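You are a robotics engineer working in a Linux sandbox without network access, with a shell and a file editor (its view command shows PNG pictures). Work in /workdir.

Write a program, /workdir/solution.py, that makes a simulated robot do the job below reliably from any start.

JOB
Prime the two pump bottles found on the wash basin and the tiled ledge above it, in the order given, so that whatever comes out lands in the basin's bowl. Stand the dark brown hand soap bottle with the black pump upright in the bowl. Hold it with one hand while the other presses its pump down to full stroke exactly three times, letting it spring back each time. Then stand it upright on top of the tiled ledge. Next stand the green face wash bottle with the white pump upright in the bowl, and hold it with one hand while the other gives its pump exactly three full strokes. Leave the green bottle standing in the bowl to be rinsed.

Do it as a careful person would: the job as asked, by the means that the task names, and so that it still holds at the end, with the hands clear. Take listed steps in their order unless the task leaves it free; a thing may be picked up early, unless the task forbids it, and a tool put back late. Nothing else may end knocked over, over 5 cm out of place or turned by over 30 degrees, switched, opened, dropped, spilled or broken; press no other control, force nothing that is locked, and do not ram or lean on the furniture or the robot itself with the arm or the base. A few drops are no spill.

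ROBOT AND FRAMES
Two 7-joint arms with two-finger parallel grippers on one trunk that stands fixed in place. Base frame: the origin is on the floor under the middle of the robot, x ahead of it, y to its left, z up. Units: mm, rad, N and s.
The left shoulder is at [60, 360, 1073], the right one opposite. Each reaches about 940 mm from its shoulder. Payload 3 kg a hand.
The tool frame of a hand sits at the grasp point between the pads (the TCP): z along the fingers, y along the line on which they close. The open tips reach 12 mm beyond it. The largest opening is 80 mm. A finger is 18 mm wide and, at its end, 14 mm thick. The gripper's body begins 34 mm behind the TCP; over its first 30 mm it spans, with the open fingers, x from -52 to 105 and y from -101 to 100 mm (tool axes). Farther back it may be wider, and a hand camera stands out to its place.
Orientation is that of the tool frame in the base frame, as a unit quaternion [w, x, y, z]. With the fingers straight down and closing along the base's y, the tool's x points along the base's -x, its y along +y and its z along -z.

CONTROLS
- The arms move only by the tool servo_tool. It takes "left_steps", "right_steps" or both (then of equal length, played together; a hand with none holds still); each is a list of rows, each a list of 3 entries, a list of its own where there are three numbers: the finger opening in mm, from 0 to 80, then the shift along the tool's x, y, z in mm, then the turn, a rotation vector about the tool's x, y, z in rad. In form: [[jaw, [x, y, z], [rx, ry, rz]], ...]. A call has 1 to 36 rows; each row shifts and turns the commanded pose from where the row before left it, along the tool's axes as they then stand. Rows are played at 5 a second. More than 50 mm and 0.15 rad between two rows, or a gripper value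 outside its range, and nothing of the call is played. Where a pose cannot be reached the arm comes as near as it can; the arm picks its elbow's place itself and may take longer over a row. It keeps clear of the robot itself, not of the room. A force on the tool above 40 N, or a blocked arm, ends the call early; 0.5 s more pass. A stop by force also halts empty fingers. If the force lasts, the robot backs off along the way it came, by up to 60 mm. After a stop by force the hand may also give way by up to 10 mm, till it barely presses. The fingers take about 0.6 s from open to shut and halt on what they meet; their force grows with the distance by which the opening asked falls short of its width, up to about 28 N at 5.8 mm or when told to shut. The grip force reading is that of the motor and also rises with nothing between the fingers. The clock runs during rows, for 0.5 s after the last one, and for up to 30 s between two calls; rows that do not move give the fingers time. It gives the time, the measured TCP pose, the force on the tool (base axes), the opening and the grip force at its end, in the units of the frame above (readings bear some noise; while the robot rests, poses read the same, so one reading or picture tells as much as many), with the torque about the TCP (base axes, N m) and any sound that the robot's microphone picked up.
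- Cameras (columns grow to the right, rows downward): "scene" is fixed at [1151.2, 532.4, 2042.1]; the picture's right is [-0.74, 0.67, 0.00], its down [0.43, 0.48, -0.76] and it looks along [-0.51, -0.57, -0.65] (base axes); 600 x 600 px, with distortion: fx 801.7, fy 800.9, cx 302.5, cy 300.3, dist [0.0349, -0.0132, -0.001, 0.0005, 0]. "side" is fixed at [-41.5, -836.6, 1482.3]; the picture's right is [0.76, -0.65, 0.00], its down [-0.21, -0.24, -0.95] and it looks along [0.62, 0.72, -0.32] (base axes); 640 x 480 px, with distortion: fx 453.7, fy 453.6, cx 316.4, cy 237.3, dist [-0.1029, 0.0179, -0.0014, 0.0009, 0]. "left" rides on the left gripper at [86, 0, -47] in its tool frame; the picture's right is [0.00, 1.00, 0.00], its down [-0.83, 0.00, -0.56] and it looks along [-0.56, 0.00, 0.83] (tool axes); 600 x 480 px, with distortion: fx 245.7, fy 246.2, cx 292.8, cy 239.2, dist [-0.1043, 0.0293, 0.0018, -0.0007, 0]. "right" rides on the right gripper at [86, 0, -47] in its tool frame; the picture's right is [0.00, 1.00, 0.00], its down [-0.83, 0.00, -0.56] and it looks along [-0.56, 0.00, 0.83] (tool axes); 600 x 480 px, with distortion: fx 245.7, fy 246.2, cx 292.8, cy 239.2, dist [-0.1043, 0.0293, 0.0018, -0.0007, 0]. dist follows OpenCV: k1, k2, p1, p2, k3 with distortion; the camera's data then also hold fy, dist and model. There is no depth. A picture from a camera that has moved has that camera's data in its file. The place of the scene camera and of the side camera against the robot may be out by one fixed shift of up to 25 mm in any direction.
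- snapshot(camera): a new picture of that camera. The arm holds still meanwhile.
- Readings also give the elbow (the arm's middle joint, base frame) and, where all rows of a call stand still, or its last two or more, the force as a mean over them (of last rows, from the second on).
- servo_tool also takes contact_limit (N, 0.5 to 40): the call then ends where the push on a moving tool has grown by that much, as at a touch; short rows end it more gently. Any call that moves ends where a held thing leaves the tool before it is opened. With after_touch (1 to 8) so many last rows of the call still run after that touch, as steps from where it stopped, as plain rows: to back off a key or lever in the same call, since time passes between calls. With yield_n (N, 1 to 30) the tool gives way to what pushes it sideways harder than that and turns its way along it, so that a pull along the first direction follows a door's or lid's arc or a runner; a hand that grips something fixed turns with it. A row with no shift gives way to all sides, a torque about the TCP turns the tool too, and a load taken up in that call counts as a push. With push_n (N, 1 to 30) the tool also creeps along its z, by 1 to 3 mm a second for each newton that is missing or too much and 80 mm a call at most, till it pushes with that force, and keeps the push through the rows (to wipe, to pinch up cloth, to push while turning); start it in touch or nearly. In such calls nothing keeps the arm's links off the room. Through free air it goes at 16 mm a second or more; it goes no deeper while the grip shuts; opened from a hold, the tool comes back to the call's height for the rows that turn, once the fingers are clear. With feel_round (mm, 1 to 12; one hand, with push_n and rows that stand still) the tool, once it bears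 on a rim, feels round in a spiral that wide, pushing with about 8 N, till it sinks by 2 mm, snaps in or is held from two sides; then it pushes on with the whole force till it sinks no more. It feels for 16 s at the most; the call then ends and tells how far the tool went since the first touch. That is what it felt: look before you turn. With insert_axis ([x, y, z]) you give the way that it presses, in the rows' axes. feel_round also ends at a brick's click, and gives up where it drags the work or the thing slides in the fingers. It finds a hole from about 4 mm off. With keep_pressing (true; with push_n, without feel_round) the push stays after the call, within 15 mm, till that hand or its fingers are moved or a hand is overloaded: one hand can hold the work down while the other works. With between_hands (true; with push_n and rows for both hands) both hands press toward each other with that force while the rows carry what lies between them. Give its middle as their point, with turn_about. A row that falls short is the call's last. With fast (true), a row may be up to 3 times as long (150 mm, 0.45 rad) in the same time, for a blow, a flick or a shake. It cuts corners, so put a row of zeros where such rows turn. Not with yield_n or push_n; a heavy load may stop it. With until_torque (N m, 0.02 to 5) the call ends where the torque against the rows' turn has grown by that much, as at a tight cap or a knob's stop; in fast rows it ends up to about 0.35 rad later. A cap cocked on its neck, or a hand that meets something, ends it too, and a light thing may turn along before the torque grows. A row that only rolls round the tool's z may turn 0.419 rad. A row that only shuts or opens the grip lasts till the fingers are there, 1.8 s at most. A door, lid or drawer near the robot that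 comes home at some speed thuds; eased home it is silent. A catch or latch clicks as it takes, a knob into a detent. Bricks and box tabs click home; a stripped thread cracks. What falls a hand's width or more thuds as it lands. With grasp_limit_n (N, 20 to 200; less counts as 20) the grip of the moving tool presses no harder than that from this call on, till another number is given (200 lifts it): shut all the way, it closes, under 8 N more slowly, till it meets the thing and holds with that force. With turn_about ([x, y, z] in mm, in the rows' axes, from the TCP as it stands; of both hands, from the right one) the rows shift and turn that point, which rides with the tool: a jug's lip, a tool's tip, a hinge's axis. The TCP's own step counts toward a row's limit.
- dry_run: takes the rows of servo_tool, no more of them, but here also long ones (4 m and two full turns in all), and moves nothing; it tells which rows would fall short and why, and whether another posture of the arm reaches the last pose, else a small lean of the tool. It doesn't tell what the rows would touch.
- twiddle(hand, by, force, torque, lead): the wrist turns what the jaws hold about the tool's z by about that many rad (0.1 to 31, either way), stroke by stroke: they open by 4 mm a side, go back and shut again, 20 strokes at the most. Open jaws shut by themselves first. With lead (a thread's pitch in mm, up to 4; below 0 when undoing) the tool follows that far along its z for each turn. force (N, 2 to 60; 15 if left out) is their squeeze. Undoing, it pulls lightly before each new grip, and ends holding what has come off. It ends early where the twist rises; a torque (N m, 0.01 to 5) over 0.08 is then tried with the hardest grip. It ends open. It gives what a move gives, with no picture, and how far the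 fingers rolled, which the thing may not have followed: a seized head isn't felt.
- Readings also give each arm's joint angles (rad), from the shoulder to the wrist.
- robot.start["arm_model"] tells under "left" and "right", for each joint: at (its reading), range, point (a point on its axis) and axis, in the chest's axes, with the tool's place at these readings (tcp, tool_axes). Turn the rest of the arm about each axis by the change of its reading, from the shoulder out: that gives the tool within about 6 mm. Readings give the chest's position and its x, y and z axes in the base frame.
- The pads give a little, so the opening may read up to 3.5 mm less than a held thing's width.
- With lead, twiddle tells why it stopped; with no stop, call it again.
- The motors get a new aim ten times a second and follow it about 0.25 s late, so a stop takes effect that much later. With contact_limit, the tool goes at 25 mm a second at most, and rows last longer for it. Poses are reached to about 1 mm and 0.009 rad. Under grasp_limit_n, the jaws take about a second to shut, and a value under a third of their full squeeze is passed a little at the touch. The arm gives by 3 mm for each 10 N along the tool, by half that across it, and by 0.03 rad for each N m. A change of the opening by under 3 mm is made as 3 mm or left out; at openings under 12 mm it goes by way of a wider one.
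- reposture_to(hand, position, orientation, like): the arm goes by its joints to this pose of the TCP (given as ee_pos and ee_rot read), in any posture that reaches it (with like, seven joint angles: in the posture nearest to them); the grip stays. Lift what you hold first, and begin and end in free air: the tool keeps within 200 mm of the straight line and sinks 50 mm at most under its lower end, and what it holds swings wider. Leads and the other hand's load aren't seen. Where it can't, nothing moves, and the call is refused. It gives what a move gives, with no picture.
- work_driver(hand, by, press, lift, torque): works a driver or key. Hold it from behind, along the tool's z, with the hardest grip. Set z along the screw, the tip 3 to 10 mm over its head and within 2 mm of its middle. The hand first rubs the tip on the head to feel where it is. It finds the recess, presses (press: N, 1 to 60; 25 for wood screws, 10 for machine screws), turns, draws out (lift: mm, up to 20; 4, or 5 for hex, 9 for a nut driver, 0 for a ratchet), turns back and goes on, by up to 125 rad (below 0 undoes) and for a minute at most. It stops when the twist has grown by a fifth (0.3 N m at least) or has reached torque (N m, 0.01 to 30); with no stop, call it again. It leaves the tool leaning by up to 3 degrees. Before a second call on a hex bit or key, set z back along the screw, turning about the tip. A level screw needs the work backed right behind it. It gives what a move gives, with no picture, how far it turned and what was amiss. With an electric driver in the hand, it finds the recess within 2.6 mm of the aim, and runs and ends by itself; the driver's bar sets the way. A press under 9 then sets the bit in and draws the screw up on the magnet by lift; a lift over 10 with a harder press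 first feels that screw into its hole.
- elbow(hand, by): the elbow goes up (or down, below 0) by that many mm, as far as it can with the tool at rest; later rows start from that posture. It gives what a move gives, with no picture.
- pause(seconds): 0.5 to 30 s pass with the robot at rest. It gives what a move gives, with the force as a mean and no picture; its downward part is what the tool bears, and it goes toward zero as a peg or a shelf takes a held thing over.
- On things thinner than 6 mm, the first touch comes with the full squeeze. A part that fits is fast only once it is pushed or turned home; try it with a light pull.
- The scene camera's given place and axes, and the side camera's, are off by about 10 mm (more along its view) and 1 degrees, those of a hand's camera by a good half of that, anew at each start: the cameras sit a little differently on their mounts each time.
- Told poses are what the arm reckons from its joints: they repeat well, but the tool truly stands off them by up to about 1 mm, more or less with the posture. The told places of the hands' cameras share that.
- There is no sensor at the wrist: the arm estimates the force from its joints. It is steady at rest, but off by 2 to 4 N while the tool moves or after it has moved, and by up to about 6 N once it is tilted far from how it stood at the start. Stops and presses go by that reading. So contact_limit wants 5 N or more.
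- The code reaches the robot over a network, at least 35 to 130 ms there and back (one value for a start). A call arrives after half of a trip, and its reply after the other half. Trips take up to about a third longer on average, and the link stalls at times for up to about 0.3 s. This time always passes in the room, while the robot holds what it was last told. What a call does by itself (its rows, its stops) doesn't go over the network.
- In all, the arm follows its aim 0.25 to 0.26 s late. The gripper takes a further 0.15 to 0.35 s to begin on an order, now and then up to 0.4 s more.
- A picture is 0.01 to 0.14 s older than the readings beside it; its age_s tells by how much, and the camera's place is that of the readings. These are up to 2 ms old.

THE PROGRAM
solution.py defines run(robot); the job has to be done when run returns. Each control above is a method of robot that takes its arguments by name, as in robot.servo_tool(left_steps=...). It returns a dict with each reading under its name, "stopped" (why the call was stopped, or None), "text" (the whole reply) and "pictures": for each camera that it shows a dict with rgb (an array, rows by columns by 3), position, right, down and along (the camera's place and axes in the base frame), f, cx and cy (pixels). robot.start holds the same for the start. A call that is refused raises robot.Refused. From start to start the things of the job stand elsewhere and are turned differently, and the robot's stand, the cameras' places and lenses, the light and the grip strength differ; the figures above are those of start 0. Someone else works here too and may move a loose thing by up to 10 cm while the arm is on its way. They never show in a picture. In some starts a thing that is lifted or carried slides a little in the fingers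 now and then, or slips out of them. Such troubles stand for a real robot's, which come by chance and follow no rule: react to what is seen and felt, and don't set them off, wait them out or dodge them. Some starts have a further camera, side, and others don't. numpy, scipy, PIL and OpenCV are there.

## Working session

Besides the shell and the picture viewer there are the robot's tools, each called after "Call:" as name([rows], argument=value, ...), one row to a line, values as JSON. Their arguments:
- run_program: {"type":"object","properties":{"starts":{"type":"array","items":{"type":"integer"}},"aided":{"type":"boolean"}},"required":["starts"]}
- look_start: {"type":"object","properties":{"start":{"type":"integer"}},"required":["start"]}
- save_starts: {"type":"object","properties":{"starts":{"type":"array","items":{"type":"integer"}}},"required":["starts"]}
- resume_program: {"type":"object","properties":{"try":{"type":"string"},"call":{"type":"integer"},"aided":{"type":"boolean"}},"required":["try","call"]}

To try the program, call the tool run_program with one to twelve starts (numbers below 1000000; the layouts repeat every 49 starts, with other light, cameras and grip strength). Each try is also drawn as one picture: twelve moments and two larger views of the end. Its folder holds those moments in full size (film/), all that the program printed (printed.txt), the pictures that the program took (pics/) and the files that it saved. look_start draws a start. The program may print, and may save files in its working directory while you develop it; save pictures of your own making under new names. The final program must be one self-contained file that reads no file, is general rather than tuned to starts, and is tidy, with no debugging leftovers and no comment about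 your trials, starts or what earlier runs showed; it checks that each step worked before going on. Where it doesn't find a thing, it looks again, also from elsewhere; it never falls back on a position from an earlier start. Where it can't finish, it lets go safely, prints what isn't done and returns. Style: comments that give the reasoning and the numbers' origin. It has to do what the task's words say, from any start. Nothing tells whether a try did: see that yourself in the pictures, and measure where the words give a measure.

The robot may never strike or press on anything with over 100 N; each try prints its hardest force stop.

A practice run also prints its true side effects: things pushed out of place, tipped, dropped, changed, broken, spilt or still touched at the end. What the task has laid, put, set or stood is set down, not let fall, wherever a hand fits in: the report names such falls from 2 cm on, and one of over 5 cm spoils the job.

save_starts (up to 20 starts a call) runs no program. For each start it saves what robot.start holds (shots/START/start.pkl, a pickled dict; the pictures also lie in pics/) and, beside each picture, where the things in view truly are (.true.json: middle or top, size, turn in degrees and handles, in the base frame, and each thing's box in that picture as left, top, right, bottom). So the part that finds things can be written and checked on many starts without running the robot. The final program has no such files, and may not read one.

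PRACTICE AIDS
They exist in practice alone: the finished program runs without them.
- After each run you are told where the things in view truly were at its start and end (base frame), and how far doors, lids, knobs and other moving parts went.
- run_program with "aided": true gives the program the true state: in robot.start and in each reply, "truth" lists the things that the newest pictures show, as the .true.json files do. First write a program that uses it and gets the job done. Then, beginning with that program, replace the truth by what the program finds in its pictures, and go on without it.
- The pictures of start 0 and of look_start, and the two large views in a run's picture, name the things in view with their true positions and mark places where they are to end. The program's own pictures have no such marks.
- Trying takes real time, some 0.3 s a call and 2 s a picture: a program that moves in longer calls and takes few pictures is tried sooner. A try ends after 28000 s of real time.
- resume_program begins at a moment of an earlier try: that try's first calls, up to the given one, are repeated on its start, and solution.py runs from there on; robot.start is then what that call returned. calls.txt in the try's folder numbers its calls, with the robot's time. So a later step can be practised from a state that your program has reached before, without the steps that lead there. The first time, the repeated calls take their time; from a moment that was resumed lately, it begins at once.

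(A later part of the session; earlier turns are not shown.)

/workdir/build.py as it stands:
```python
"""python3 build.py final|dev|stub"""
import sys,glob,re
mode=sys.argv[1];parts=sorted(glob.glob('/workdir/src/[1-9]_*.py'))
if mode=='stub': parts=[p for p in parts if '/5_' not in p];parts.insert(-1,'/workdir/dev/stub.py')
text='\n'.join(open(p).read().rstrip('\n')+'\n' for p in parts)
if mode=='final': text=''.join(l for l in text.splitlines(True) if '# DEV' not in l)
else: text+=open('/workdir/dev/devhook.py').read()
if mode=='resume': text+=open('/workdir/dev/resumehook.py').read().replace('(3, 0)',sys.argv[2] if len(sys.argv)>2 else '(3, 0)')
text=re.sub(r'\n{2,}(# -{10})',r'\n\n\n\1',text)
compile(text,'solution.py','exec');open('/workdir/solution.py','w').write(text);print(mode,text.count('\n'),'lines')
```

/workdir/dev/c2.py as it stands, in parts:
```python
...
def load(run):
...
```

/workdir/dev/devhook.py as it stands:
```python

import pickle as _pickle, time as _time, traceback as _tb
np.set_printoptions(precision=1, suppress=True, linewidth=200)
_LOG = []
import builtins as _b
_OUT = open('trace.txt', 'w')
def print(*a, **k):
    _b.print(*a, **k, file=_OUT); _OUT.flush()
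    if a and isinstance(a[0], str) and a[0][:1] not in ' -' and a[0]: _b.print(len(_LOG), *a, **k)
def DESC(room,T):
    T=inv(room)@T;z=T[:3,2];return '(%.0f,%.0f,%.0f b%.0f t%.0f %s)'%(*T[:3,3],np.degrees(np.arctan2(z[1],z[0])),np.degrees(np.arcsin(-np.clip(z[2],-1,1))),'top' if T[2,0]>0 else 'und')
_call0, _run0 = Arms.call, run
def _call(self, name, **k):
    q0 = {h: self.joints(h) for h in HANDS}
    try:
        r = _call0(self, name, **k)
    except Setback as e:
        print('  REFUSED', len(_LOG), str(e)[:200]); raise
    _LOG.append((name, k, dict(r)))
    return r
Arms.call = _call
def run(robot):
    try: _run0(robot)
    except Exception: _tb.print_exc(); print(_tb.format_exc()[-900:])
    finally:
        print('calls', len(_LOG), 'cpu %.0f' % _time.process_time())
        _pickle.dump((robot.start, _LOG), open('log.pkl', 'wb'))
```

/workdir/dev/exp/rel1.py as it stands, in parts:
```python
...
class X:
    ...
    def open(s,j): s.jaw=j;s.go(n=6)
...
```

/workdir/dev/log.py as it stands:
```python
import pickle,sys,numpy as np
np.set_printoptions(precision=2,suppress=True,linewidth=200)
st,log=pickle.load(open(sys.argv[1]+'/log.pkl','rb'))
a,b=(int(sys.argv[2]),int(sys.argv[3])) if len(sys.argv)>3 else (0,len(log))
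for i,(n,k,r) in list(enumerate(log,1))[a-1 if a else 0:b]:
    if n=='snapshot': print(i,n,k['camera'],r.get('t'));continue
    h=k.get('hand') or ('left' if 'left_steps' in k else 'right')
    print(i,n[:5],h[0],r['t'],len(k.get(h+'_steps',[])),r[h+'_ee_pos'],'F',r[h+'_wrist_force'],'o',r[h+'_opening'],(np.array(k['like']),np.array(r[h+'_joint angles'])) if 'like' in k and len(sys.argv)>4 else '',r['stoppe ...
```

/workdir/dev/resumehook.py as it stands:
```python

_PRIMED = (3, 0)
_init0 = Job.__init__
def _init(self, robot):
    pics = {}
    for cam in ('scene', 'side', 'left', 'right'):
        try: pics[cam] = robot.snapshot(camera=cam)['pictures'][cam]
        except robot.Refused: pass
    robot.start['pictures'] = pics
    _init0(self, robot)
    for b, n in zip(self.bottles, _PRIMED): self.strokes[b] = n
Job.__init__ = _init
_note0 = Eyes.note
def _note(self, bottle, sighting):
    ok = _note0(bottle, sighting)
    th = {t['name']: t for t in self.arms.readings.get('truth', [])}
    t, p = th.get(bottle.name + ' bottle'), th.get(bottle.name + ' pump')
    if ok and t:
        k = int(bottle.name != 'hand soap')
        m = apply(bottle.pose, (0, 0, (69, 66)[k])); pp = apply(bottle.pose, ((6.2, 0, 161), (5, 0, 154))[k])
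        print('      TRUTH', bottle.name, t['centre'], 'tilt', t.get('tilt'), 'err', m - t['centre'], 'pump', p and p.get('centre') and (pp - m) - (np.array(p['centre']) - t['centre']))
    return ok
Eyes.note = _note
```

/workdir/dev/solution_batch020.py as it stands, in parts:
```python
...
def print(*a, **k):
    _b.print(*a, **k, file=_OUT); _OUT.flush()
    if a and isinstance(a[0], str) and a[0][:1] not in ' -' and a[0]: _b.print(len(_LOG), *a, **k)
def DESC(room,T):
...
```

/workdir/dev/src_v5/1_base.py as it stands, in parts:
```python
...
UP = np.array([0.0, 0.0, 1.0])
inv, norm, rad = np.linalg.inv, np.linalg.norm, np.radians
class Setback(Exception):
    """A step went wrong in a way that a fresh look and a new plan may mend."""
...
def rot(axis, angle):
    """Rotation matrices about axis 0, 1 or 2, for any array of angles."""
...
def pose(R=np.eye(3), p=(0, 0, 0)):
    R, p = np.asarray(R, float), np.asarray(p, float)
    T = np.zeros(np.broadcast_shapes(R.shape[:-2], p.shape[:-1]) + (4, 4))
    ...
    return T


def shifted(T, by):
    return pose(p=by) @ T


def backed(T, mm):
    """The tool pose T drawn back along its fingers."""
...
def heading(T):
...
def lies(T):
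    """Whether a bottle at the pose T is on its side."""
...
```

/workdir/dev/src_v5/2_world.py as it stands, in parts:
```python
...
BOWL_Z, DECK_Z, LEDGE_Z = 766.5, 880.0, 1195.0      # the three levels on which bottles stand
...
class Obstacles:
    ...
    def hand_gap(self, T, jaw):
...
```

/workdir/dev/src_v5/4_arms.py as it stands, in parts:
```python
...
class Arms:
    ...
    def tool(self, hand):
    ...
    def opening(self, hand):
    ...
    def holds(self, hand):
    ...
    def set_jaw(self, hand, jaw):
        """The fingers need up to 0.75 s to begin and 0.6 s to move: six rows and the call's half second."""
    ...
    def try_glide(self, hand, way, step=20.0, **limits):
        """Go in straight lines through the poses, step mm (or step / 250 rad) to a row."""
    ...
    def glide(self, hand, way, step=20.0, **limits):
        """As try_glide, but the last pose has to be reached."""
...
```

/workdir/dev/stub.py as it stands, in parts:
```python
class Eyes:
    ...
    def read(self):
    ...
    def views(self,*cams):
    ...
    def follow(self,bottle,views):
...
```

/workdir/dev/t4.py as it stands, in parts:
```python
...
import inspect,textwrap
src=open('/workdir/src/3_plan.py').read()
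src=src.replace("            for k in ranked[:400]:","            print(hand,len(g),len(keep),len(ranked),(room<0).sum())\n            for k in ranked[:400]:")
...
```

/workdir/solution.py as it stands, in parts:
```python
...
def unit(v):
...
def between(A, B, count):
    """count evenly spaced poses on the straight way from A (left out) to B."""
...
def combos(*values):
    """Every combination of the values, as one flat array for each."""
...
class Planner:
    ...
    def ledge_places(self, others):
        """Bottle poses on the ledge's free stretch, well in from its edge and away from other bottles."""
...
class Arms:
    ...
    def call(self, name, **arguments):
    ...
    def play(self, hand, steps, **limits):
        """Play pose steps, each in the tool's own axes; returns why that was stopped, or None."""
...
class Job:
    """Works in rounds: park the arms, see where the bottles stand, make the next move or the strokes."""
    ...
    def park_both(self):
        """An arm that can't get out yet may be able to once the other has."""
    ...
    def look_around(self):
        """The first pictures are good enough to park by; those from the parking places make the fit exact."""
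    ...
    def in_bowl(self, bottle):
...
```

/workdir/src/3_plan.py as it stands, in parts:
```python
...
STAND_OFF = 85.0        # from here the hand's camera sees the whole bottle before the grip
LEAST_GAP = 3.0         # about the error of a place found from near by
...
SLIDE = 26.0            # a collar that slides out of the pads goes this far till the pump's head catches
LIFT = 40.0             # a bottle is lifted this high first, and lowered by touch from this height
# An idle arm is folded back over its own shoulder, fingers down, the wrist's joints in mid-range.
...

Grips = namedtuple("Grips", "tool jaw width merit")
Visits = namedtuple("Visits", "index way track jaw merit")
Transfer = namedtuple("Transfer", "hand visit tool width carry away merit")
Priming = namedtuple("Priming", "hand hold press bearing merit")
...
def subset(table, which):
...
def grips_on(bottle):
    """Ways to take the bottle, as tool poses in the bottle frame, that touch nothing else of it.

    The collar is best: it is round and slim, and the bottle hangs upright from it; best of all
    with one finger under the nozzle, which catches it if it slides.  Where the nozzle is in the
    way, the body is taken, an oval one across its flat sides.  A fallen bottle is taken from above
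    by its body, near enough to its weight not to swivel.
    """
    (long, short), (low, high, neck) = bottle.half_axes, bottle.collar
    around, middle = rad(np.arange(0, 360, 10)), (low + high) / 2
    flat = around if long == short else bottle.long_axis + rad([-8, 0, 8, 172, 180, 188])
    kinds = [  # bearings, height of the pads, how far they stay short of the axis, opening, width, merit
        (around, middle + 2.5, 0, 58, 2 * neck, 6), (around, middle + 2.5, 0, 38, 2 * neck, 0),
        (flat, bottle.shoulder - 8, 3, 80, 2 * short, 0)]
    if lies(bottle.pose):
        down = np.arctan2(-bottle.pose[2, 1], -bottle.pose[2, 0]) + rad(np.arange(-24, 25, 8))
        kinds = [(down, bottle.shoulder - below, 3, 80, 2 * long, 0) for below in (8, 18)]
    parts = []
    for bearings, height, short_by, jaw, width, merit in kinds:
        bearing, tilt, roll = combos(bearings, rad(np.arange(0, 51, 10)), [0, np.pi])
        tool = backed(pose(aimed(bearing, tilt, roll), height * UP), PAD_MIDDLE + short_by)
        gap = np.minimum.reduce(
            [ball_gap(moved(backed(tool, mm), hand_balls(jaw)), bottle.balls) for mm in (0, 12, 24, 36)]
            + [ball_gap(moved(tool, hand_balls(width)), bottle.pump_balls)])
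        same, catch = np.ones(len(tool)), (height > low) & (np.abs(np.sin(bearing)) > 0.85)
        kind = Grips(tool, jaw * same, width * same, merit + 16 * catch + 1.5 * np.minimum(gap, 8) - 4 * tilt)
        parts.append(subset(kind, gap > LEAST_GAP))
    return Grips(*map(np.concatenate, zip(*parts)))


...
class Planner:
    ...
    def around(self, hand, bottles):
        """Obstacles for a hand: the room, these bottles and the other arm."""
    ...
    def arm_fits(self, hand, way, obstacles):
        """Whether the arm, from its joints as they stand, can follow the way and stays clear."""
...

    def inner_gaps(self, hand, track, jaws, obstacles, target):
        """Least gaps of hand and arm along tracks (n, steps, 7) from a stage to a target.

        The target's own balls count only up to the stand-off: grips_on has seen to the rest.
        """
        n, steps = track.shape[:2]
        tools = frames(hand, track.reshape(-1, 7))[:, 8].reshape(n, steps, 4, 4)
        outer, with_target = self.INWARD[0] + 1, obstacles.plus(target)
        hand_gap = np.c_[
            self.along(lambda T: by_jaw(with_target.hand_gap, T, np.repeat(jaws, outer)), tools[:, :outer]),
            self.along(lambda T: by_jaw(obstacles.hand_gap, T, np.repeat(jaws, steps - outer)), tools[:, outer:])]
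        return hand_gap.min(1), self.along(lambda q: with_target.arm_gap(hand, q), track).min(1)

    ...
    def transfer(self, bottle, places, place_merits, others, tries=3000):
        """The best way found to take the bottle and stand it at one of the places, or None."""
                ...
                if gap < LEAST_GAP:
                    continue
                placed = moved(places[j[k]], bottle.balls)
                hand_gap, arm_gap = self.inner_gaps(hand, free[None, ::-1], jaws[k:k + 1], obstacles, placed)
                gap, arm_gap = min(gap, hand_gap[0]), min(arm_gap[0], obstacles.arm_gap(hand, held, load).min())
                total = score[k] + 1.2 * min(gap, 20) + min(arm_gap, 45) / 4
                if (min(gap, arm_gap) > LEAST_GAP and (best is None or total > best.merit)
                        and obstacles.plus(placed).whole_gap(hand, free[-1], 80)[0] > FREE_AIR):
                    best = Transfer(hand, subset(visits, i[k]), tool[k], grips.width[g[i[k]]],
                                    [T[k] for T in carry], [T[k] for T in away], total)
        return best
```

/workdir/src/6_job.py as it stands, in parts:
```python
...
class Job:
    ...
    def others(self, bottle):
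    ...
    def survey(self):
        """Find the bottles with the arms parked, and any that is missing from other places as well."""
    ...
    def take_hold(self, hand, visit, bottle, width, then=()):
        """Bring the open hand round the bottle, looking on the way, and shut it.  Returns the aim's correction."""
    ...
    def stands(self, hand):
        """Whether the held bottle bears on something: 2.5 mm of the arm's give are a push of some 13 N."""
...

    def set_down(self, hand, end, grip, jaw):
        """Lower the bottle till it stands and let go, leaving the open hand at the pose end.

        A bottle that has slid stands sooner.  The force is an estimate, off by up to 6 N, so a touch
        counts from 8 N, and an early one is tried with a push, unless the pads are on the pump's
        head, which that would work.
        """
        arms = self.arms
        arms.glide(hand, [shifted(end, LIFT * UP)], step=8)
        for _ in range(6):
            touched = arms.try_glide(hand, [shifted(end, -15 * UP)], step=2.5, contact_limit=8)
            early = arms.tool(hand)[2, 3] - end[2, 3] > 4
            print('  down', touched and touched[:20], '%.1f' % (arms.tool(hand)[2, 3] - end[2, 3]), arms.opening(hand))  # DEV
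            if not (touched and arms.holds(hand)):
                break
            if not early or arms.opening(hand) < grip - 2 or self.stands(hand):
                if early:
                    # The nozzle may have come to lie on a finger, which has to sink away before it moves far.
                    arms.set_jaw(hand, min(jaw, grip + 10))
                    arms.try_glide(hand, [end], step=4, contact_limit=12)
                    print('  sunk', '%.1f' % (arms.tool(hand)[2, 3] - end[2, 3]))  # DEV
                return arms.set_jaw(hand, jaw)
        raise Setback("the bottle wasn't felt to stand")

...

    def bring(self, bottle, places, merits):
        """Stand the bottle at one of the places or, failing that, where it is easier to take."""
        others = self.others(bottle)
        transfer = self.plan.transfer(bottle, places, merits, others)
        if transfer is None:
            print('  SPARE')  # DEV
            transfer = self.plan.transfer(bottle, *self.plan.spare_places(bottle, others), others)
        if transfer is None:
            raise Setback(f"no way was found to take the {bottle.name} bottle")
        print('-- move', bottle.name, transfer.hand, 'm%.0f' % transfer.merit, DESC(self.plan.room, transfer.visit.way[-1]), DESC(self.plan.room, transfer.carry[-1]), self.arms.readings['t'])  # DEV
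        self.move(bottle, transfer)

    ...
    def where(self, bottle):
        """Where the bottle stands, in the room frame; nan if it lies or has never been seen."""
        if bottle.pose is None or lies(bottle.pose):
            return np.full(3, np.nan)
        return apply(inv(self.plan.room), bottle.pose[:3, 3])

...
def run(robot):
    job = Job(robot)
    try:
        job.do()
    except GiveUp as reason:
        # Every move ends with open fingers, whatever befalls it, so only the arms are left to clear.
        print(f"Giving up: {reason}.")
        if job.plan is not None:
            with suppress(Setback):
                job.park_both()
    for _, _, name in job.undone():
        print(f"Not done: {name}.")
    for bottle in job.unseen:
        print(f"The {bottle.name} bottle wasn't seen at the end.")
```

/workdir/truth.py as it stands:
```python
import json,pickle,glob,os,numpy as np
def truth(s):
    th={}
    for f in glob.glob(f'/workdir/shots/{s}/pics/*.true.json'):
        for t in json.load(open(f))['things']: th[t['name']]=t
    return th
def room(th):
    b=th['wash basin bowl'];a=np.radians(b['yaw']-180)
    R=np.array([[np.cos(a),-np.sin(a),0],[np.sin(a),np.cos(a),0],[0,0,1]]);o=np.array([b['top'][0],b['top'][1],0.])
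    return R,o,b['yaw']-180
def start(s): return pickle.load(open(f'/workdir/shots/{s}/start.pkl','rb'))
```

```bash
cd /workdir && rm -rf dev/src_v6 && cp -r src dev/src_v6 && grep -l "wasn't seen" runs/*/printed.txt; python3 - <<'EOF'
import re
p='src/3_plan.py';s=open(p).read()
s=s.replace('''Grips = namedtuple("Grips", "tool jaw width merit")''','''Grips = namedtuple("Grips", "tool jaw width catch merit")''')
s=s.replace('''Transfer = namedtuple("Transfer", "hand visit tool width carry away merit")''','''Transfer = namedtuple("Transfer", "hand visit grip carry away merit")''')
s=s.replace('''        kind = Grips(tool, jaw * same, width * same, merit + 16 * catch + 1.5 * np.minimum(gap, 8) - 4 * tilt)
''','''        kind = Grips(tool, jaw * same, width * same, catch, merit + 16 * catch + 1.5 * np.minimum(gap, 8) - 4 * tilt)
''')
s=s.replace('''                    best = Transfer(hand, subset(visits, i[k]), tool[k], grips.width[g[i[k]]],
''','''                    best = Transfer(hand, subset(visits, i[k]), subset(grips, g[i[k]]),
''')
s=s.replace('''    def inner_gaps(self''','''    def levelled(self, hand, T, jaw, bottles):
        """The tool pose T with its fingers as nearly level as fits, on the way down to it and out of it."""
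        tilt, obstacles = np.arcsin(-T[2, 2]), self.around(hand, bottles)
        for rise in np.arange(tilt - rad(2), 0, -rad(4)):
            level = T @ pose(rot(1, np.sign(T[2, 0]) * rise))
            way = [shifted(level, (LIFT - NECK) * UP), shifted(level, -3 * UP), backed(level, STAND_OFF / 2)]
            if obstacles.hand_gap(np.array(way), jaw).min() > LEAST_GAP and self.arm_fits(hand, way, obstacles):
                return level
        return T

    def inner_gaps(self''')
s=s.replace('''LIFT = 40.0 ''','''NECK = 20.0             # or this far, if a finger under the nozzle catches it and slips in above the collar
LIFT = 40.0 ''')
open(p,'w').write(s)

p='src/6_job.py';s=open(p).read()
a=s.index('    def set_down(');b=s.index('    def bring(')
new='''    def set_down(self, bottle, transfer, end, held):
        """Lower the bottle till it stands and let go; held is the opening with which it was taken.

        A bottle that has slid stands sooner than at the tool pose end.  The force is an estimate,
        off by up to 6 N, so a touch counts from 8 N, and an early one is tried with a push, unless
        the pads are on the pump's head, which that would work.
        """
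        arms, hand, jaw = self.arms, transfer.hand, transfer.visit.jaw
        arms.glide(hand, [shifted(end, LIFT * UP)], step=8)
        # A finger (18 mm) only just fits between collar and nozzle (20 mm).  Once it has slipped in there
        # the bottle leans as the finger does, and stays hooked on it unless the finger is made level.
        hooked = transfer.grip.catch and arms.opening(hand) < held - 3
        if hooked:
            end = self.plan.levelled(hand, shifted(end, NECK * UP), jaw, self.others(bottle))
            print('  hooked; levelled to', DESC(self.plan.room, end))  # DEV
            arms.glide(hand, [shifted(end, (LIFT - NECK) * UP)], step=8)
        for _ in range(6):
            touched = arms.try_glide(hand, [shifted(end, -15 * UP)], step=2.5, contact_limit=8)
            early = arms.tool(hand)[2, 3] - end[2, 3] > 4
            print('  down', touched and touched[:20], '%.1f' % (arms.tool(hand)[2, 3] - end[2, 3]), arms.opening(hand))  # DEV
            if not (touched and arms.holds(hand)):
                break
            if not early or arms.opening(hand) < held - 2 or self.stands(hand):
                if early:
                    # The nozzle may have come to lie on a finger, which has to sink away before it moves far.
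                    arms.set_jaw(hand, min(jaw, held + 10))
                    arms.try_glide(hand, [end], step=4, contact_limit=12)
                    print('  sunk', '%.1f' % (arms.tool(hand)[2, 3] - end[2, 3]))  # DEV
                arms.set_jaw(hand, jaw)
                if hooked:
                    arms.glide(hand, [backed(arms.tool(hand), STAND_OFF / 2)], step=4)
                return
        raise Setback("the bottle wasn't felt to stand")

    def put_back(self, bottle, transfer, way, start, held):
        """After a mishap, stand the bottle where it came from or, failing that, on what is straight below."""
        arms, hand = self.arms, transfer.hand
        try:
            if arms.holds(hand):
                arms.glide(hand, way, step=12)
                return self.set_down(bottle, transfer, start, held)
        except Setback:
            if arms.holds(hand):
                arms.try_glide(hand, [shifted(arms.tool(hand), (BOWL_Z - LEDGE_Z - 100) * UP)], step=4, contact_limit=8)
                arms.set_jaw(hand, 80)
        # The bottle is loose somewhere under the fingers, so they leave it upward.
        above = shifted(arms.tool(hand), 20 * UP)
        self.way_out[hand] = [above, backed(above, STAND_OFF)]

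    def move(self, bottle, transfer):
        arms, hand = self.arms, transfer.hand
        shift = self.take_hold(hand, transfer.visit, bottle, transfer.grip.width, transfer.carry + transfer.away)
        start, held, (lift, via, over, end) = arms.tool(hand), arms.opening(hand), transfer.carry
        way_back = [shifted(lift, shift)]
        try:
            arms.glide(hand, way_back, step=8)
            print('  lifted', arms.opening(hand))  # DEV
            # The pump's head is 3 mm slimmer than the collar, and a shoulder tapers.
            if abs(arms.opening(hand) - held) > 2:
                raise Setback(f"the {bottle.name} bottle slid in the fingers")
            for T in (via, over):
                arms.glide(hand, [T], step=16)
                way_back.insert(0, T)
                print('  leg', arms.opening(hand), end='')  # DEV
            self.set_down(bottle, transfer, end, held)
        except Setback:
            bottle.seen_by = []     # it may end anywhere, so the next survey searches for it afresh
            self.put_back(bottle, transfer, way_back, start, held)
            raise
        place = end @ inv(transfer.grip.tool)
        bottle.pose = pose(rot(2, heading(end @ inv(start) @ bottle.pose)), place[:3, 3])
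        self.way_out[hand] = transfer.away[1:]
        arms.glide(hand, transfer.away[:1], step=12)
        if not self.eyes.follow(bottle, self.eyes.views(hand)):
            raise Setback(f"the {bottle.name} bottle doesn't stand where it was put")

'''
s=s[:a]+new+s[b:]
s=s.replace('''        """Where the bottle stands, in the room frame; nan if it lies or has never been seen."""
        if bottle.pose is None or lies(bottle.pose):''','''        """Where the bottle stands, in the room frame; nan if it lies, or wasn't seen in the last survey."""
        if bottle in self.unseen or lies(bottle.pose):''')
s=s.replace('''    for bottle in job.unseen:
        print(f"The {bottle.name} bottle wasn't seen at the end.")
''','')
s=s.replace('''    for bottle in job.unseen:
        print(f"The {bottle.name} bottle wasn't seen at the end.")''','')
open(p,'w').write(s)
EOF
python3 build.py dev; diff dev/src_v6/6_job.py src/6_job.py | tail -12; cat dev/stub.py
```

```text
runs/016_start207/printed.txt
runs/025_start258/printed.txt
dev 1682 lines
<         place = end @ inv(transfer.tool)
---
>         place = end @ inv(transfer.grip.tool)
268,269c278,279
<         """Where the bottle stands, in the room frame; nan if it lies or has never been seen."""
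<         if bottle.pose is None or lies(bottle.pose):
---
>         """Where the bottle stands, in the room frame; nan if it lies, or wasn't seen in the last survey."""
>         if bottle in self.unseen or lies(bottle.pose):
339,340d348
<     for bottle in job.unseen:
<         print(f"The {bottle.name} bottle wasn't seen at the end.")

class Eyes:
    def __init__(self, arms):
        self.arms=arms;self.th={};self.room=None
        self.first_views=self.read()
    def read(self):
        for t in self.arms.readings.get('truth',[]): self.th[t['name']]=t
        return [0]
    def views(self,*cams):
        for c in cams or ['scene']: self.arms.picture(c)
        return self.read()
    def find_room(self,views):
        b=self.th['wash basin bowl'];self.room=pose(rot(2,rad(b['yaw']-180)),b['top'][:2]+[0]);return True
    def true(self,bottle):
        return self.th[bottle.name+' bottle']['pose'].copy()
    def follow(self,bottle,views):
        T=self.true(bottle)
        if bottle.pose is None or norm((T-bottle.pose)[:3,3])>25 or lies(T)!=lies(bottle.pose): bottle.seen_by=[];return False
        bottle.pose=T;return True
    def find(self,bottle,views):
        bottle.pose=self.true(bottle);return True
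```

```bash
cd /workdir && cat > dev/exp/wedge.py <<'EOF'

# ---- experiment: provoke the hooked state by taking the bottle at its neck, then test the release
WHICH, TRIALS, NEW, TILTS = 0, 6, True, (20,)
_grips0 = grips_on
_want = [20]
def grips_on(bottle):
    g = _grips0(bottle)
    if lies(bottle.pose): return g
    tilt = np.degrees(np.arcsin(-g.tool[:, 2, 2]))
    return g._replace(merit=g.merit + 60 * (g.catch & (np.abs(tilt - _want[0]) < 1)))
def _truth(job, hand, bottle, tag, ref):
    for cam in (hand, 'scene'):
        r = job.arms.call('snapshot', camera=cam)
        th = {t['name']: t for t in r.get('truth', [])}
        b, q = th.get(bottle.name + ' bottle'), th.get(bottle.name + ' pump')
        if b: break
    T = job.arms.tool(hand); f = unit(T[:3, 2] * (1, 1, 0)); F = np.c_[f, np.cross(UP, f), UP]
    _b.print('   ', len(_LOG), tag, 'o', job.arms.opening(hand), 'ft %.0f' % np.degrees(np.arcsin(-T[2, 2])), b and ((b['centre'] - ref) @ F, b.get('tilt'), q and q.get('now')))
def _run0(robot):
    job = Job(robot); job.look_around(); arms = job.arms
    bottle = job.bottles[WHICH]
    for trial in range(TRIALS):
        _want[0] = TILTS[trial % len(TILTS)]
        try:
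            job.park_both(); job.survey()
            if job.unseen: _b.print('unseen'); return
            others = job.others(bottle)
            to_bowl = not job.in_bowl(bottle)
            if to_bowl:
                u, v, a = combos([-40, 0], [-60, 0, 60], rad(np.arange(0, 360, 10)))
                places = job.plan.room @ pose(rot(2, a), np.c_[u, v, np.full(len(u), BOWL_Z)]); merits = np.zeros(len(u))
            else: places, merits = job.plan.ledge_places(others)
            tr = job.plan.transfer(bottle, places, merits, others)
            if tr is None: _b.print('no transfer'); return
            hand = tr.hand
            _b.print('trial', trial, hand, 'catch', tr.grip.catch, 'jaw', tr.visit.jaw, DESC(job.plan.room, tr.carry[-1]))
            if not tr.grip.catch:
                job.move(bottle, tr); continue
            shift = job.take_hold(hand, tr.visit, bottle, tr.grip.width, tr.carry + tr.away)
            held, (lift, via, over, end) = arms.opening(hand), tr.carry
            arms.glide(hand, [shifted(lift, shift)], step=8)
            for _ in range(3):
                arms.jaw[hand] = held + 3.5; arms.play(hand, [pose()] * 2)
                arms.set_jaw(hand, 0)
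                if arms.opening(hand) < held - 3: break
            for T in (via, over): arms.glide(hand, [T], step=16)
            ref = (end @ inv(tr.grip.tool))[:3, 3] + (69, 66)[WHICH] * UP
            _truth(job, hand, bottle, 'over', ref)
            if not NEW: tr = tr._replace(grip=tr.grip._replace(catch=False))
            bottle.seen_by = []
            job.set_down(bottle, tr, end, held)
            _truth(job, hand, bottle, 'let go', ref)
            job.way_out[hand] = tr.away[1:]
            arms.glide(hand, tr.away[:1], step=12)
            _truth(job, hand, bottle, 'away', ref)
        except Setback as e:
            _b.print('Setback', e); arms.set_jaw(hand, 80)
            above = shifted(arms.tool(hand), 20 * UP); job.way_out[hand] = [above, backed(above, STAND_OFF)]
EOF
python3 build.py dev && cat dev/exp/wedge.py >> solution.py && sed -i 's/^WHICH, TRIALS, NEW, TILTS = .*/WHICH, TRIALS, NEW, TILTS = 0, 4, True, (20,)/' solution.py && python3 -c "compile(open('solution.py').read(),'s','exec')"
```

```text
dev 1682 lines
```

Call:
run_program(starts=[258], aided=true)

```text
start 258: the program ran to its end; ended at 144 s after 72 calls; force stops 0; side effects: hand soap tipped; picture: runs/030_start258/film.png
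truly, at the start (base frame, mm): hand soap bottle middle [647.0, -15.0, 949.0], turned -13.0 degrees; wash basin bowl top [410.0, 155.0, 766.0], turned 180.0 degrees; hand soap pump middle [641.0, -17.0, 1041.0], slid to -0.0 (shut 0.0, open 11.0); tiled ledge top [800.0, -200.0, 1195.0], turned 180.0 degrees; face wash bottle middle [766.0, -69.0, 1261.0], turned -72.0 degrees; face wash pump middle [761.0, -71.0, 1349.0], slid to -0.0 (shut 0.0, open 11.0)
truly, at the end (base frame, mm): hand soap bottle middle [381.0, 272.0, 797.0], turned -127.0 degrees; wash basin bowl top [410.0, 155.0, 766.0], turned 180.0 degrees; hand soap pump middle [309.0, 330.0, 802.0], slid to -0.0 (shut 0.0, open 11.0); tiled ledge top [800.0, -200.0, 1195.0], turned 180.0 degrees; face wash bottle middle [766.0, -69.0, 1261.0], turned -72.0 degrees; face wash pump middle [761.0, -71.0, 1349.0], slid to -0.0 (shut 0.0, open 11.0)
truly, parts that move: hand soap pump slides from 0 (shut) to 11 (open) mm: -0 at the start, -0 to -0 on the way, -0 at the end; face wash pump slides from 0 (shut) to 11 (open) mm: -0 at the start, -0 to -0 on the way, -0 at the end; dental wall cabinet right door turns from 0 (shut) to 100 (open) degrees: 0 at the start, 0 to 0 on the way, 0 at the end; basin tap lever turns from 0 (shut) to 24 (open) degrees: -0 at the start, -0 to -0 on the way, -0 at the end; basin tap collar turns from -45 (shut) to 45 (open) degrees: 0 at the start, 0 to 0 on the way, 0 at the end; full flush key slides from 0 (shut) to 5 (open) mm: -0 at the start, -0 to -0 on the way, -0 at the end
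trial 0 right catch False jaw 58.0 (-39,57,899 b110 t10 top)
trial 1 left catch True jaw 58.0 (359,121,1329 b-50 t50 und)
    60 over o 0.0 ft 50 (array([-249.1, -301.3, -467. ]), 87, -0.0)
Setback the bottle wasn't felt to stand
no transfer
72 calls 72 cpu 35
```

```bash
cd /workdir && python3 - <<'EOF'
p='dev/exp/wedge.py';s=open(p).read()
a=s.index("            arms.glide(hand, [shifted(lift, shift)], step=8)");b=s.index("            for T in (via, over)")
s=s[:a]+'''            arms.set_jaw(hand, 40); arms.glide(hand, [shifted(arms.tool(hand), 17 * UP)], step=4); arms.set_jaw(hand, 0)
            o = arms.opening(hand)
            arms.glide(hand, [shifted(lift, shift)], step=4)
            _b.print('    neck', o, arms.opening(hand))
'''+s[b:]
s=s.replace("if not tr.grip.catch:","if not tr.grip.catch or abs(np.degrees(np.arcsin(-tr.grip.tool[2, 2])) - 25) > 16:")
open(p,'w').write(s)
EOF
python3 build.py dev && cat dev/exp/wedge.py >> solution.py && sed -i 's/^WHICH, TRIALS, NEW, TILTS = .*/WHICH, TRIALS, NEW, TILTS = 0, 5, True, (20,)/' solution.py
```

```text
dev 1682 lines
```

Call:
run_program(starts=[225], aided=true)

```text
start 225: the program ran to its end; ended at 158 s after 84 calls; force stops 0; side effects: hand soap tipped; hand soap was dropped, not set down; hand soap bottle was let fall 58 cm into its place; picture: runs/031_start225/film.png
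truly, at the start (base frame, mm): hand soap bottle middle [622.0, 87.0, 949.0], turned 128.0 degrees; wash basin bowl top [410.0, 205.0, 766.0], turned -180.0 degrees; hand soap pump middle [628.0, 84.0, 1041.0], slid to -0.0 (shut 0.0, open 11.0); tiled ledge top [800.0, -150.0, 1195.0], turned -180.0 degrees; face wash bottle middle [733.0, 351.0, 1261.0], turned -150.0 degrees; face wash pump middle [730.0, 356.0, 1349.0], slid to -0.0 (shut 0.0, open 11.0); deodorant cap middle [782.0, -398.0, 1306.0], turned -120.0 degrees; deodorant stick middle [782.0, -398.0, 1245.0], turned -120.0 degrees; body oil cap middle [778.0, -458.0, 1311.0], turned -120.0 degrees; body oil bottle middle [778.0, -458.0, 1248.0], turned -120.0 degrees; serum bottle middle [822.0, -376.0, 1265.0], turned -120.0 degrees; serum cap middle [822.0, -376.0, 1348.0], turned -120.0 degrees; hair paste cap middle [782.0, -515.0, 1270.0], turned -120.0 degrees; black basket middle [824.0, -452.0, 1242.0], turned 180.0 degrees; perfume cap middle [824.0, -478.0, 1341.0], turned -120.0 degrees; perfume bottle middle [824.0, -478.0, 1261.0], turned -120.0 degrees
truly, at the end (base frame, mm): hand soap bottle middle [423.0, 106.0, 795.0], turned 173.0 degrees; wash basin bowl top [410.0, 205.0, 766.0], turned -180.0 degrees; hand soap pump middle [415.0, 15.0, 804.0], slid to -0.0 (shut 0.0, open 11.0); tiled ledge top [800.0, -150.0, 1195.0], turned -180.0 degrees; face wash bottle middle [733.0, 351.0, 1261.0], turned -150.0 degrees; face wash pump middle [730.0, 356.0, 1349.0], slid to -0.0 (shut 0.0, open 11.0)
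truly, parts that move: hand soap pump slides from 0 (shut) to 11 (open) mm: -0 at the start, -0 to 0.1 on the way, -0 at the end; face wash pump slides from 0 (shut) to 11 (open) mm: -0 at the start, -0 to -0 on the way, -0 at the end; basin tap lever turns from 0 (shut) to 24 (open) degrees: -0 at the start, -0 to -0 on the way, -0 at the end; basin tap collar turns from -45 (shut) to 45 (open) degrees: 0 at the start, 0 to 0 on the way, 0 at the end
trial 0 left catch True jaw 58.0 (-1,-3,900 b70 t20 top)
    neck 26.9 25.3
    33 over o 25.3 ft 20 (array([-3.5, -2.1, 89.5]), 3, -0.0)
    39 let go o 58.3 ft 20 (array([-0.2, -5.1,  0.5]), 0, -0.0)
    41 away o 58.3 ft 20 (array([-0.2, -5.1,  0.5]), 0, -0.0)
trial 1 left catch True jaw 58.0 (357,-161,1328 b20 t20 top)
    neck 23.6 23.6
    68 over o 23.2 ft 20 (array([-0.6, -1.5, 27. ]), 1, -0.0)
    74 let go o 58.2 ft 2 (array([-19.8, -19. ,   4. ]), 15, -0.0)
    76 away o 58.2 ft 20 (array([-84.3, -21.1,  12. ]), 5, -0.0)
no transfer
84 calls 84 cpu 48
```

```bash
cd /workdir && ls runs/031_start225/pics | tail -20; cat dev/calls.py; python3 dev/log.py runs/031_start225 60 77 | cut -c1-220
```

```text
069_side.json
069_side.png
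071_left.json
071_left.png
073_left.json
073_left.png
085_left.json
085_left.png
093_left.json
093_left.png
095_left.json
095_left.png
101_left.json
101_left.png
102_right.json
102_right.png
103_scene.json
103_scene.png
104_side.json
104_side.png
"""python3 dev/calls.py run call call ... -> view/a.png of the snapshots made by those calls"""
import sys,cv2,pickle;sys.path[:0]=['/workdir','/workdir/dev']
from mont import mont
st,log=pickle.load(open(sys.argv[1]+'/log.pkl','rb'))
ids=[int(a) for a in sys.argv[2:]];ims=[];names=[]
for i in ids:
    for c,p in log[i-1][2].get('pictures',{}).items(): ims.append(p['rgb'][...,::-1].copy());names.append('%d %s'%(i,c))
cols=min(3,len(ims));w=1500//3
cv2.imwrite('view/a.png',mont(ims,cols,w,w*4//5,names))
60 servo l 115.3 4 [415.1, 196.7, 898.7] F [0.2, 1.2, 1.3] o 58.0  
61 servo l 117.6 6 [414.9, 196.8, 898.6] F [0.1, 2.0, 1.4] o 28.4  
62 servo l 119.6 6 [414.9, 196.8, 898.6] F [0.6, 1.9, 1.5] o 40.4  
63 servo l 121.2 5 [414.6, 196.7, 916.0] F [1.1, 1.1, -0.4] o 40.4  
64 servo l 123.3 6 [415.3, 196.9, 917.5] F [2.1, 1.3, 5.5] o 23.6  
65 servo l 125.3 7 [414.1, 181.7, 938.1] F [0.7, 1.2, -1.9] o 23.6  
66 servo l 132.0 31 [529.2, 23.5, 1379.0] F [-0.1, 0.8, -1.3] o 23.2  
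67 servo l 135.6 15 [767.8, 38.5, 1371.6] F [0.8, 0.1, -1.8] o 23.2  
68 snapshot left None
69 servo l 136.4 1 [767.6, 40.2, 1368.1] F [3.2, 0.5, -1.8] o 23.2  
70 servo l 139.0 10 [767.1, 40.2, 1368.1] F [3.9, -0.3, 0.2] o 23.2  
71 servo l 142.3 15 [767.3, 40.2, 1344.6] F [1.2, 0.7, 1.5] o 23.2  stopped in row 14 (left hand): the force on the tool changed by as much as was asked; the commanded pose now lies on the row's line, as far along as the
72 servo l 144.5 6 [767.5, 40.1, 1344.4] F [2.5, 0.4, 2.2] o 58.2  
73 servo l 147.2 11 [727.6, 25.9, 1345.4] F [4.0, 0.4, 1.2] o 58.2  
74 snapshot left None
75 servo l 149.3 7 [692.2, 12.3, 1356.8] F [3.6, 0.5, -1.7] o 58.2  
76 snapshot left None
77 servo l 150.9 5 [614.0, -7.2, 1405.4] F [2.3, 0.9, -1.3] o 58.2  
```

```bash
cd /workdir && python3 dev/calls.py runs/031_start225 59 68 74 76 33 39
```

```text
(no output)
```

View /workdir/view/a.png

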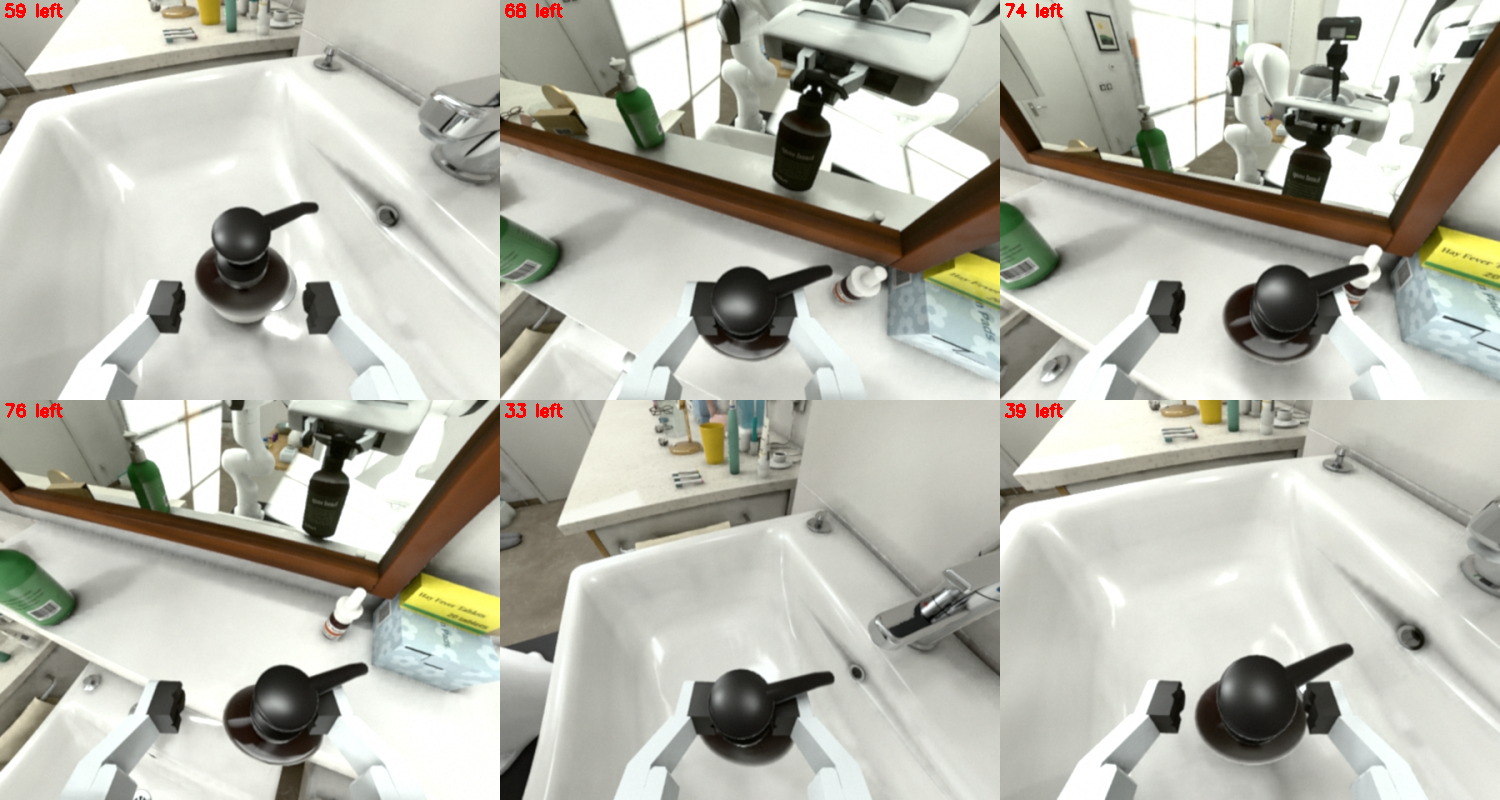

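```bash
cd /workdir && cat > dev/catch.py <<'EOF'
import pickle,sys,glob,numpy as np;sys.path[:0]=['/workdir']
from truth import truth
from scipy.spatial.transform import Rotation
def Rm(q): w,x,y,z=q;return Rotation.from_quat([x,y,z,w]).as_matrix()
rows=[]
for d in sorted(sum((glob.glob(a) for a in sys.argv[1:]),[])):
    try: st,log=pickle.load(open(d+'/log.pkl','rb'))
    except Exception: continue
    th=truth(int(d.split('start')[1])%49)
    B={'soap':[np.array(th['hand soap bottle']['centre'][:2]),np.radians(th['hand soap bottle']['yaw']-152)],'green':[np.array(th['face wash bottle']['centre'][:2]),np.radians(th['face wash bottle']['yaw']-90)]}
    prev={'left':80,'right':80};grip={};last=dict(st)
    lev=lambda z:max([l for l in(766.5,880,1195) if l+60<z and (l!=880 or z>970)]+[766.5])
    for i,(n,k,r) in enumerate(log,1):
        if n!='servo_tool': continue
        h='left' if 'left_steps' in k else 'right';j=k[h+'_steps'][0][0]
        if j==0 and prev[h]>0 and r[h+'_opening']>15 and np.abs(np.array(k[h+'_steps'][0][1])).max()==0: grip[h]=(i,r,[])
        elif j==0 and h in grip: grip[h][2].append((i,r))
        if j>0 and h in grip:
            i0,g,seq=grip.pop(h)
            if seq:
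                p=np.array(g[h+'_ee_pos']);R=Rm(g[h+'_ee_rot']);nm=min(B,key=lambda b:np.linalg.norm(B[b][0]-p[:2]));ok=np.linalg.norm(B[nm][0]-p[:2])<40
                rel=(np.degrees(B[nm][1]-np.arctan2(R[1,2],R[0,2]))+180)%360-180
                q=seq[-1][1];R2=Rm(q[h+'_ee_rot']);z=q[h+'_ee_pos'][2];sl=(z-lev(z))-(p[2]-lev(p[2]))
                B[nm]=[np.array(q[h+'_ee_pos'][:2]),B[nm][1]+np.arctan2(R2[1,2],R2[0,2])-np.arctan2(R[1,2],R[0,2])]
                o=[s[1][h+'_opening'] for s in seq]
                rows.append((d[5:],nm,ok,abs(rel),np.degrees(np.arcsin(-R[2,2])),g[h+'_opening'],g[h+'_grasp_force'],sl,o))
        prev[h]=j
for r in rows:
    if r[7]>5 or min(r[8])<r[5]-2: print(r[0],r[1],'' if r[2] else '?','nozzle %.0f tilt %.0f o %.1f F %.0f slide %.0f'%r[3:8],r[8])
for nm in ('soap','green'):
    for c in (True,False):
        s=[r for r in rows if r[1]==nm and r[2] and r[5]<35 and (abs(np.sin(np.radians(r[3])))>0.8)==c]
        print(nm,'catch' if c else 'other',len(s),'slid',sum(r[7]>5 for r in s),'out',sum(min(r[8])<3 for r in s))
print('body',sum(r[5]>35 for r in rows))
EOF
python3 dev/catch.py 'runs/013*' 'runs/014*' 'runs/016*' 'runs/019*' 'runs/020*' 'runs/024*' | cut -c1-170
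```

```text
013_start103 green ? nozzle 25 tilt 0 o 28.2 F 34 slide 77 [23.2, 0.0, 0.0, 0.0, 0.0, 0.0, 0.0, 0.0, 0.0, 0.0, 0.0, 0.0, 0.0, 0.0, 0.0, 0.0, 0.0, 0.0, 0.0, 0.0, 0.0, 0.0,
013_start128 soap  nozzle 100 tilt 20 o 27.5 F 24 slide 7 [27.5, 27.5, 27.5, 27.5, 27.5]
013_start132 soap  nozzle 30 tilt 20 o 28.6 F 26 slide 21 [23.7, 23.7, 23.7, 23.7]
014_start200 soap  nozzle 100 tilt 20 o 27.7 F 34 slide 7 [27.7, 27.7, 27.7, 27.3, 27.3, 27.3]
014_start200 soap  nozzle 90 tilt 30 o 28.5 F 34 slide 20 [27.7, 27.7, 26.9, 26.9, 26.9, 26.9]
016_start200 soap  nozzle 120 tilt 20 o 28.5 F 34 slide 15 [28.9, 28.9, 28.9, 28.9, 28.9, 28.9]
016_start207 green  nozzle 10 tilt 20 o 28.2 F 22 slide 103 [28.2, 0.0, 0.0]
016_start209 soap  nozzle 6 tilt 20 o 28.4 F 29 slide 26 [23.8, 23.8, 23.8, 23.8]
019_start215 soap  nozzle 56 tilt 50 o 28.1 F 36 slide 32 [23.9, 23.9, 23.9, 23.9]
019_start216 soap  nozzle 27 tilt 20 o 28.8 F 28 slide 31 [23.8, 23.8, 23.8, 23.8]
019_start218 green  nozzle 143 tilt 30 o 63.1 F 39 slide 7 [62.9, 62.3, 61.8, 61.8, 61.8, 61.8]
019_start223 green  nozzle 90 tilt 30 o 27.4 F 35 slide 18 [27.4, 27.4, 27.4, 27.4, 27.4, 27.4]
019_start225 soap  nozzle 59 tilt 20 o 28.3 F 43 slide 20 [23.5, 23.5, 23.5, 23.5]
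020_start227 soap  nozzle 62 tilt 20 o 28.3 F 36 slide 14 [28.0, 28.0, 28.0, 28.0, 28.0, 28.0]
020_start228 soap  nozzle 98 tilt 30 o 28.7 F 34 slide 15 [28.2, 28.2, 28.2, 28.1, 28.1, 28.1]
020_start229 green  nozzle 90 tilt 30 o 27.5 F 26 slide 98 [0.0, 0.0]
020_start229 green ? nozzle 90 tilt 30 o 28.1 F 26 slide 19 [26.2, 26.0, 26.0, 26.0, 26.0]
020_start230 green  nozzle 60 tilt 40 o 28.1 F 26 slide 6 [28.1, 28.1, 27.5, 27.5, 27.5, 27.5]
020_start231 soap  nozzle 67 tilt 40 o 27.8 F 22 slide 14 [27.8, 27.5, 27.5, 27.5, 27.5, 27.5]
024_start241 soap  nozzle 86 tilt 30 o 28.7 F 22 slide 20 [27.4, 26.1, 26.1, 26.1, 26.1]
024_start241 green  nozzle 65 tilt 40 o 28.7 F 22 slide 31 [23.4, 23.4, 23.4, 23.4]
024_start242 soap  nozzle 67 tilt 50 o 27.7 F 36 slide 8 [27.4, 27.4, 27.3, 27.3, 27.3, 27.3, 27.3]
024_start243 green  nozzle 10 tilt 20 o 28.2 F 30 slide 23 [23.5, 23.5, 23.5, 23.5]
024_start243 green  nozzle 5 tilt 30 o 28.9 F 30 slide 102 [28.9, 0.0, 0.0]
024_start243 green ? nozzle 51 tilt nan o 61.5 F 30 slide 34 [61.5, 61.5, 61.5, 61.5, 61.5]
024_start247 soap  nozzle 23 tilt 10 o 28.3 F 29 slide 15 [28.3, 28.3, 28.3, 28.3, 28.3, 28.3]
024_start248 soap  nozzle 99 tilt 30 o 28.8 F 32 slide 24 [23.2, 23.2, 23.2, 23.2]
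soap catch 98 slid 12 out 0
soap other 40 slid 4 out 0
green catch 42 slid 4 out 1
green other 17 slid 3 out 2
body 5/workdir/dev/catch.py:26: RuntimeWarning: invalid value encountered in arcsin
  rows.append((d[5:],nm,ok,abs(rel),np.degrees(np.arcsin(-R[2,2])),g[h+'_opening'],g[h+'_grasp_force'],sl,o))
```

```bash
cd /workdir && python3 - <<'EOF'
p='dev/exp/wedge.py';s=open(p).read()
a=s.index("            arms.set_jaw(hand, 40)");b=s.index("            for T in (via, over)")
s=s[:a]+'''            T0 = shifted(arms.tool(hand), 17 * UP)
            L = job.plan.levelled(hand, T0, 40, others); L = between(L, T0, 9)[0]
            arms.set_jaw(hand, 40); arms.glide(hand, [shifted(L, -12 * UP), L], step=6); arms.set_jaw(hand, 0)
            o = arms.opening(hand)
            arms.glide(hand, [shifted(L, 20 * UP), shifted(lift, shift)], step=5)
            _b.print('    neck', DESC(job.plan.room, L), o, arms.opening(hand))
'''+s[b:]
open(p,'w').write(s)
EOF
python3 build.py dev && cat dev/exp/wedge.py >> solution.py && sed -i 's/^WHICH, TRIALS, NEW, TILTS = .*/WHICH, TRIALS, NEW, TILTS = 0, 6, True, (20,)/' solution.py
```

```text
dev 1682 lines
```

Call:
run_program(starts=[225], aided=true)

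```text
start 225: the program ran to its end; ended at 199 s after 76 calls; force stops 0; side effects: hand soap tipped; hand soap was dropped, not set down; picture: runs/032_start225/film.png
truly, at the start (base frame, mm): hand soap bottle middle [622.0, 87.0, 949.0], turned 128.0 degrees; wash basin bowl top [410.0, 205.0, 766.0], turned -180.0 degrees; hand soap pump middle [628.0, 84.0, 1041.0], slid to -0.0 (shut 0.0, open 11.0); tiled ledge top [800.0, -150.0, 1195.0], turned -180.0 degrees; face wash bottle middle [733.0, 351.0, 1261.0], turned -150.0 degrees; face wash pump middle [730.0, 356.0, 1349.0], slid to -0.0 (shut 0.0, open 11.0); deodorant cap middle [782.0, -398.0, 1306.0], turned -120.0 degrees; deodorant stick middle [782.0, -398.0, 1245.0], turned -120.0 degrees; body oil cap middle [778.0, -458.0, 1311.0], turned -120.0 degrees; body oil bottle middle [778.0, -458.0, 1248.0], turned -120.0 degrees; serum bottle middle [822.0, -376.0, 1265.0], turned -120.0 degrees; serum cap middle [822.0, -376.0, 1348.0], turned -120.0 degrees; hair paste cap middle [782.0, -515.0, 1270.0], turned -120.0 degrees; black basket middle [824.0, -452.0, 1242.0], turned 180.0 degrees; perfume cap middle [824.0, -478.0, 1341.0], turned -120.0 degrees; perfume bottle middle [824.0, -478.0, 1261.0], turned -120.0 degrees
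truly, at the end (base frame, mm): hand soap bottle middle [450.0, 289.0, 791.0], turned -121.0 degrees; wash basin bowl top [410.0, 205.0, 766.0], turned -180.0 degrees; hand soap pump middle [374.0, 342.0, 789.0], slid to -0.0 (shut 0.0, open 11.0); tiled ledge top [800.0, -150.0, 1195.0], turned -180.0 degrees; face wash bottle middle [733.0, 351.0, 1261.0], turned -150.0 degrees; face wash pump middle [730.0, 356.0, 1349.0], slid to -0.0 (shut 0.0, open 11.0)
truly, parts that move: hand soap pump slides from 0 (shut) to 11 (open) mm: -0 at the start, -0 to -0 on the way, -0 at the end; face wash pump slides from 0 (shut) to 11 (open) mm: -0 at the start, -0 to -0 on the way, -0 at the end; basin tap lever turns from 0 (shut) to 24 (open) degrees: -0 at the start, -0 to -0 on the way, -0 at the end; basin tap collar turns from -45 (shut) to 45 (open) degrees: 0 at the start, 0 to 0 on the way, 0 at the end; dental wall cabinet right door turns from 0 (shut) to 100 (open) degrees: 0 at the start, 0 to 0 on the way, 0 at the end
trial 0 left catch True jaw 58.0 (-1,-3,900 b70 t20 top)
    neck (211,-115,1030 b55 t4 top) 23.3 23.3
    33 over o 23.3 ft 20 (array([-23.2,  -3.6, 137.5]), 16, -0.0)
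    39 let go o 58.3 ft 6 (array([-41.4, -26.5,   4.5]), 7, -0.0)
    41 away o 58.3 ft 20 (array([-93.1, -28. ,  13.5]), 12, -0.0)
trial 1 left catch True jaw 58.0 (-1,-3,900 b70 t20 top)
Setback the hand soap bottle isn't as it seemed from afar
no transfer
76 calls 76 cpu 81
```

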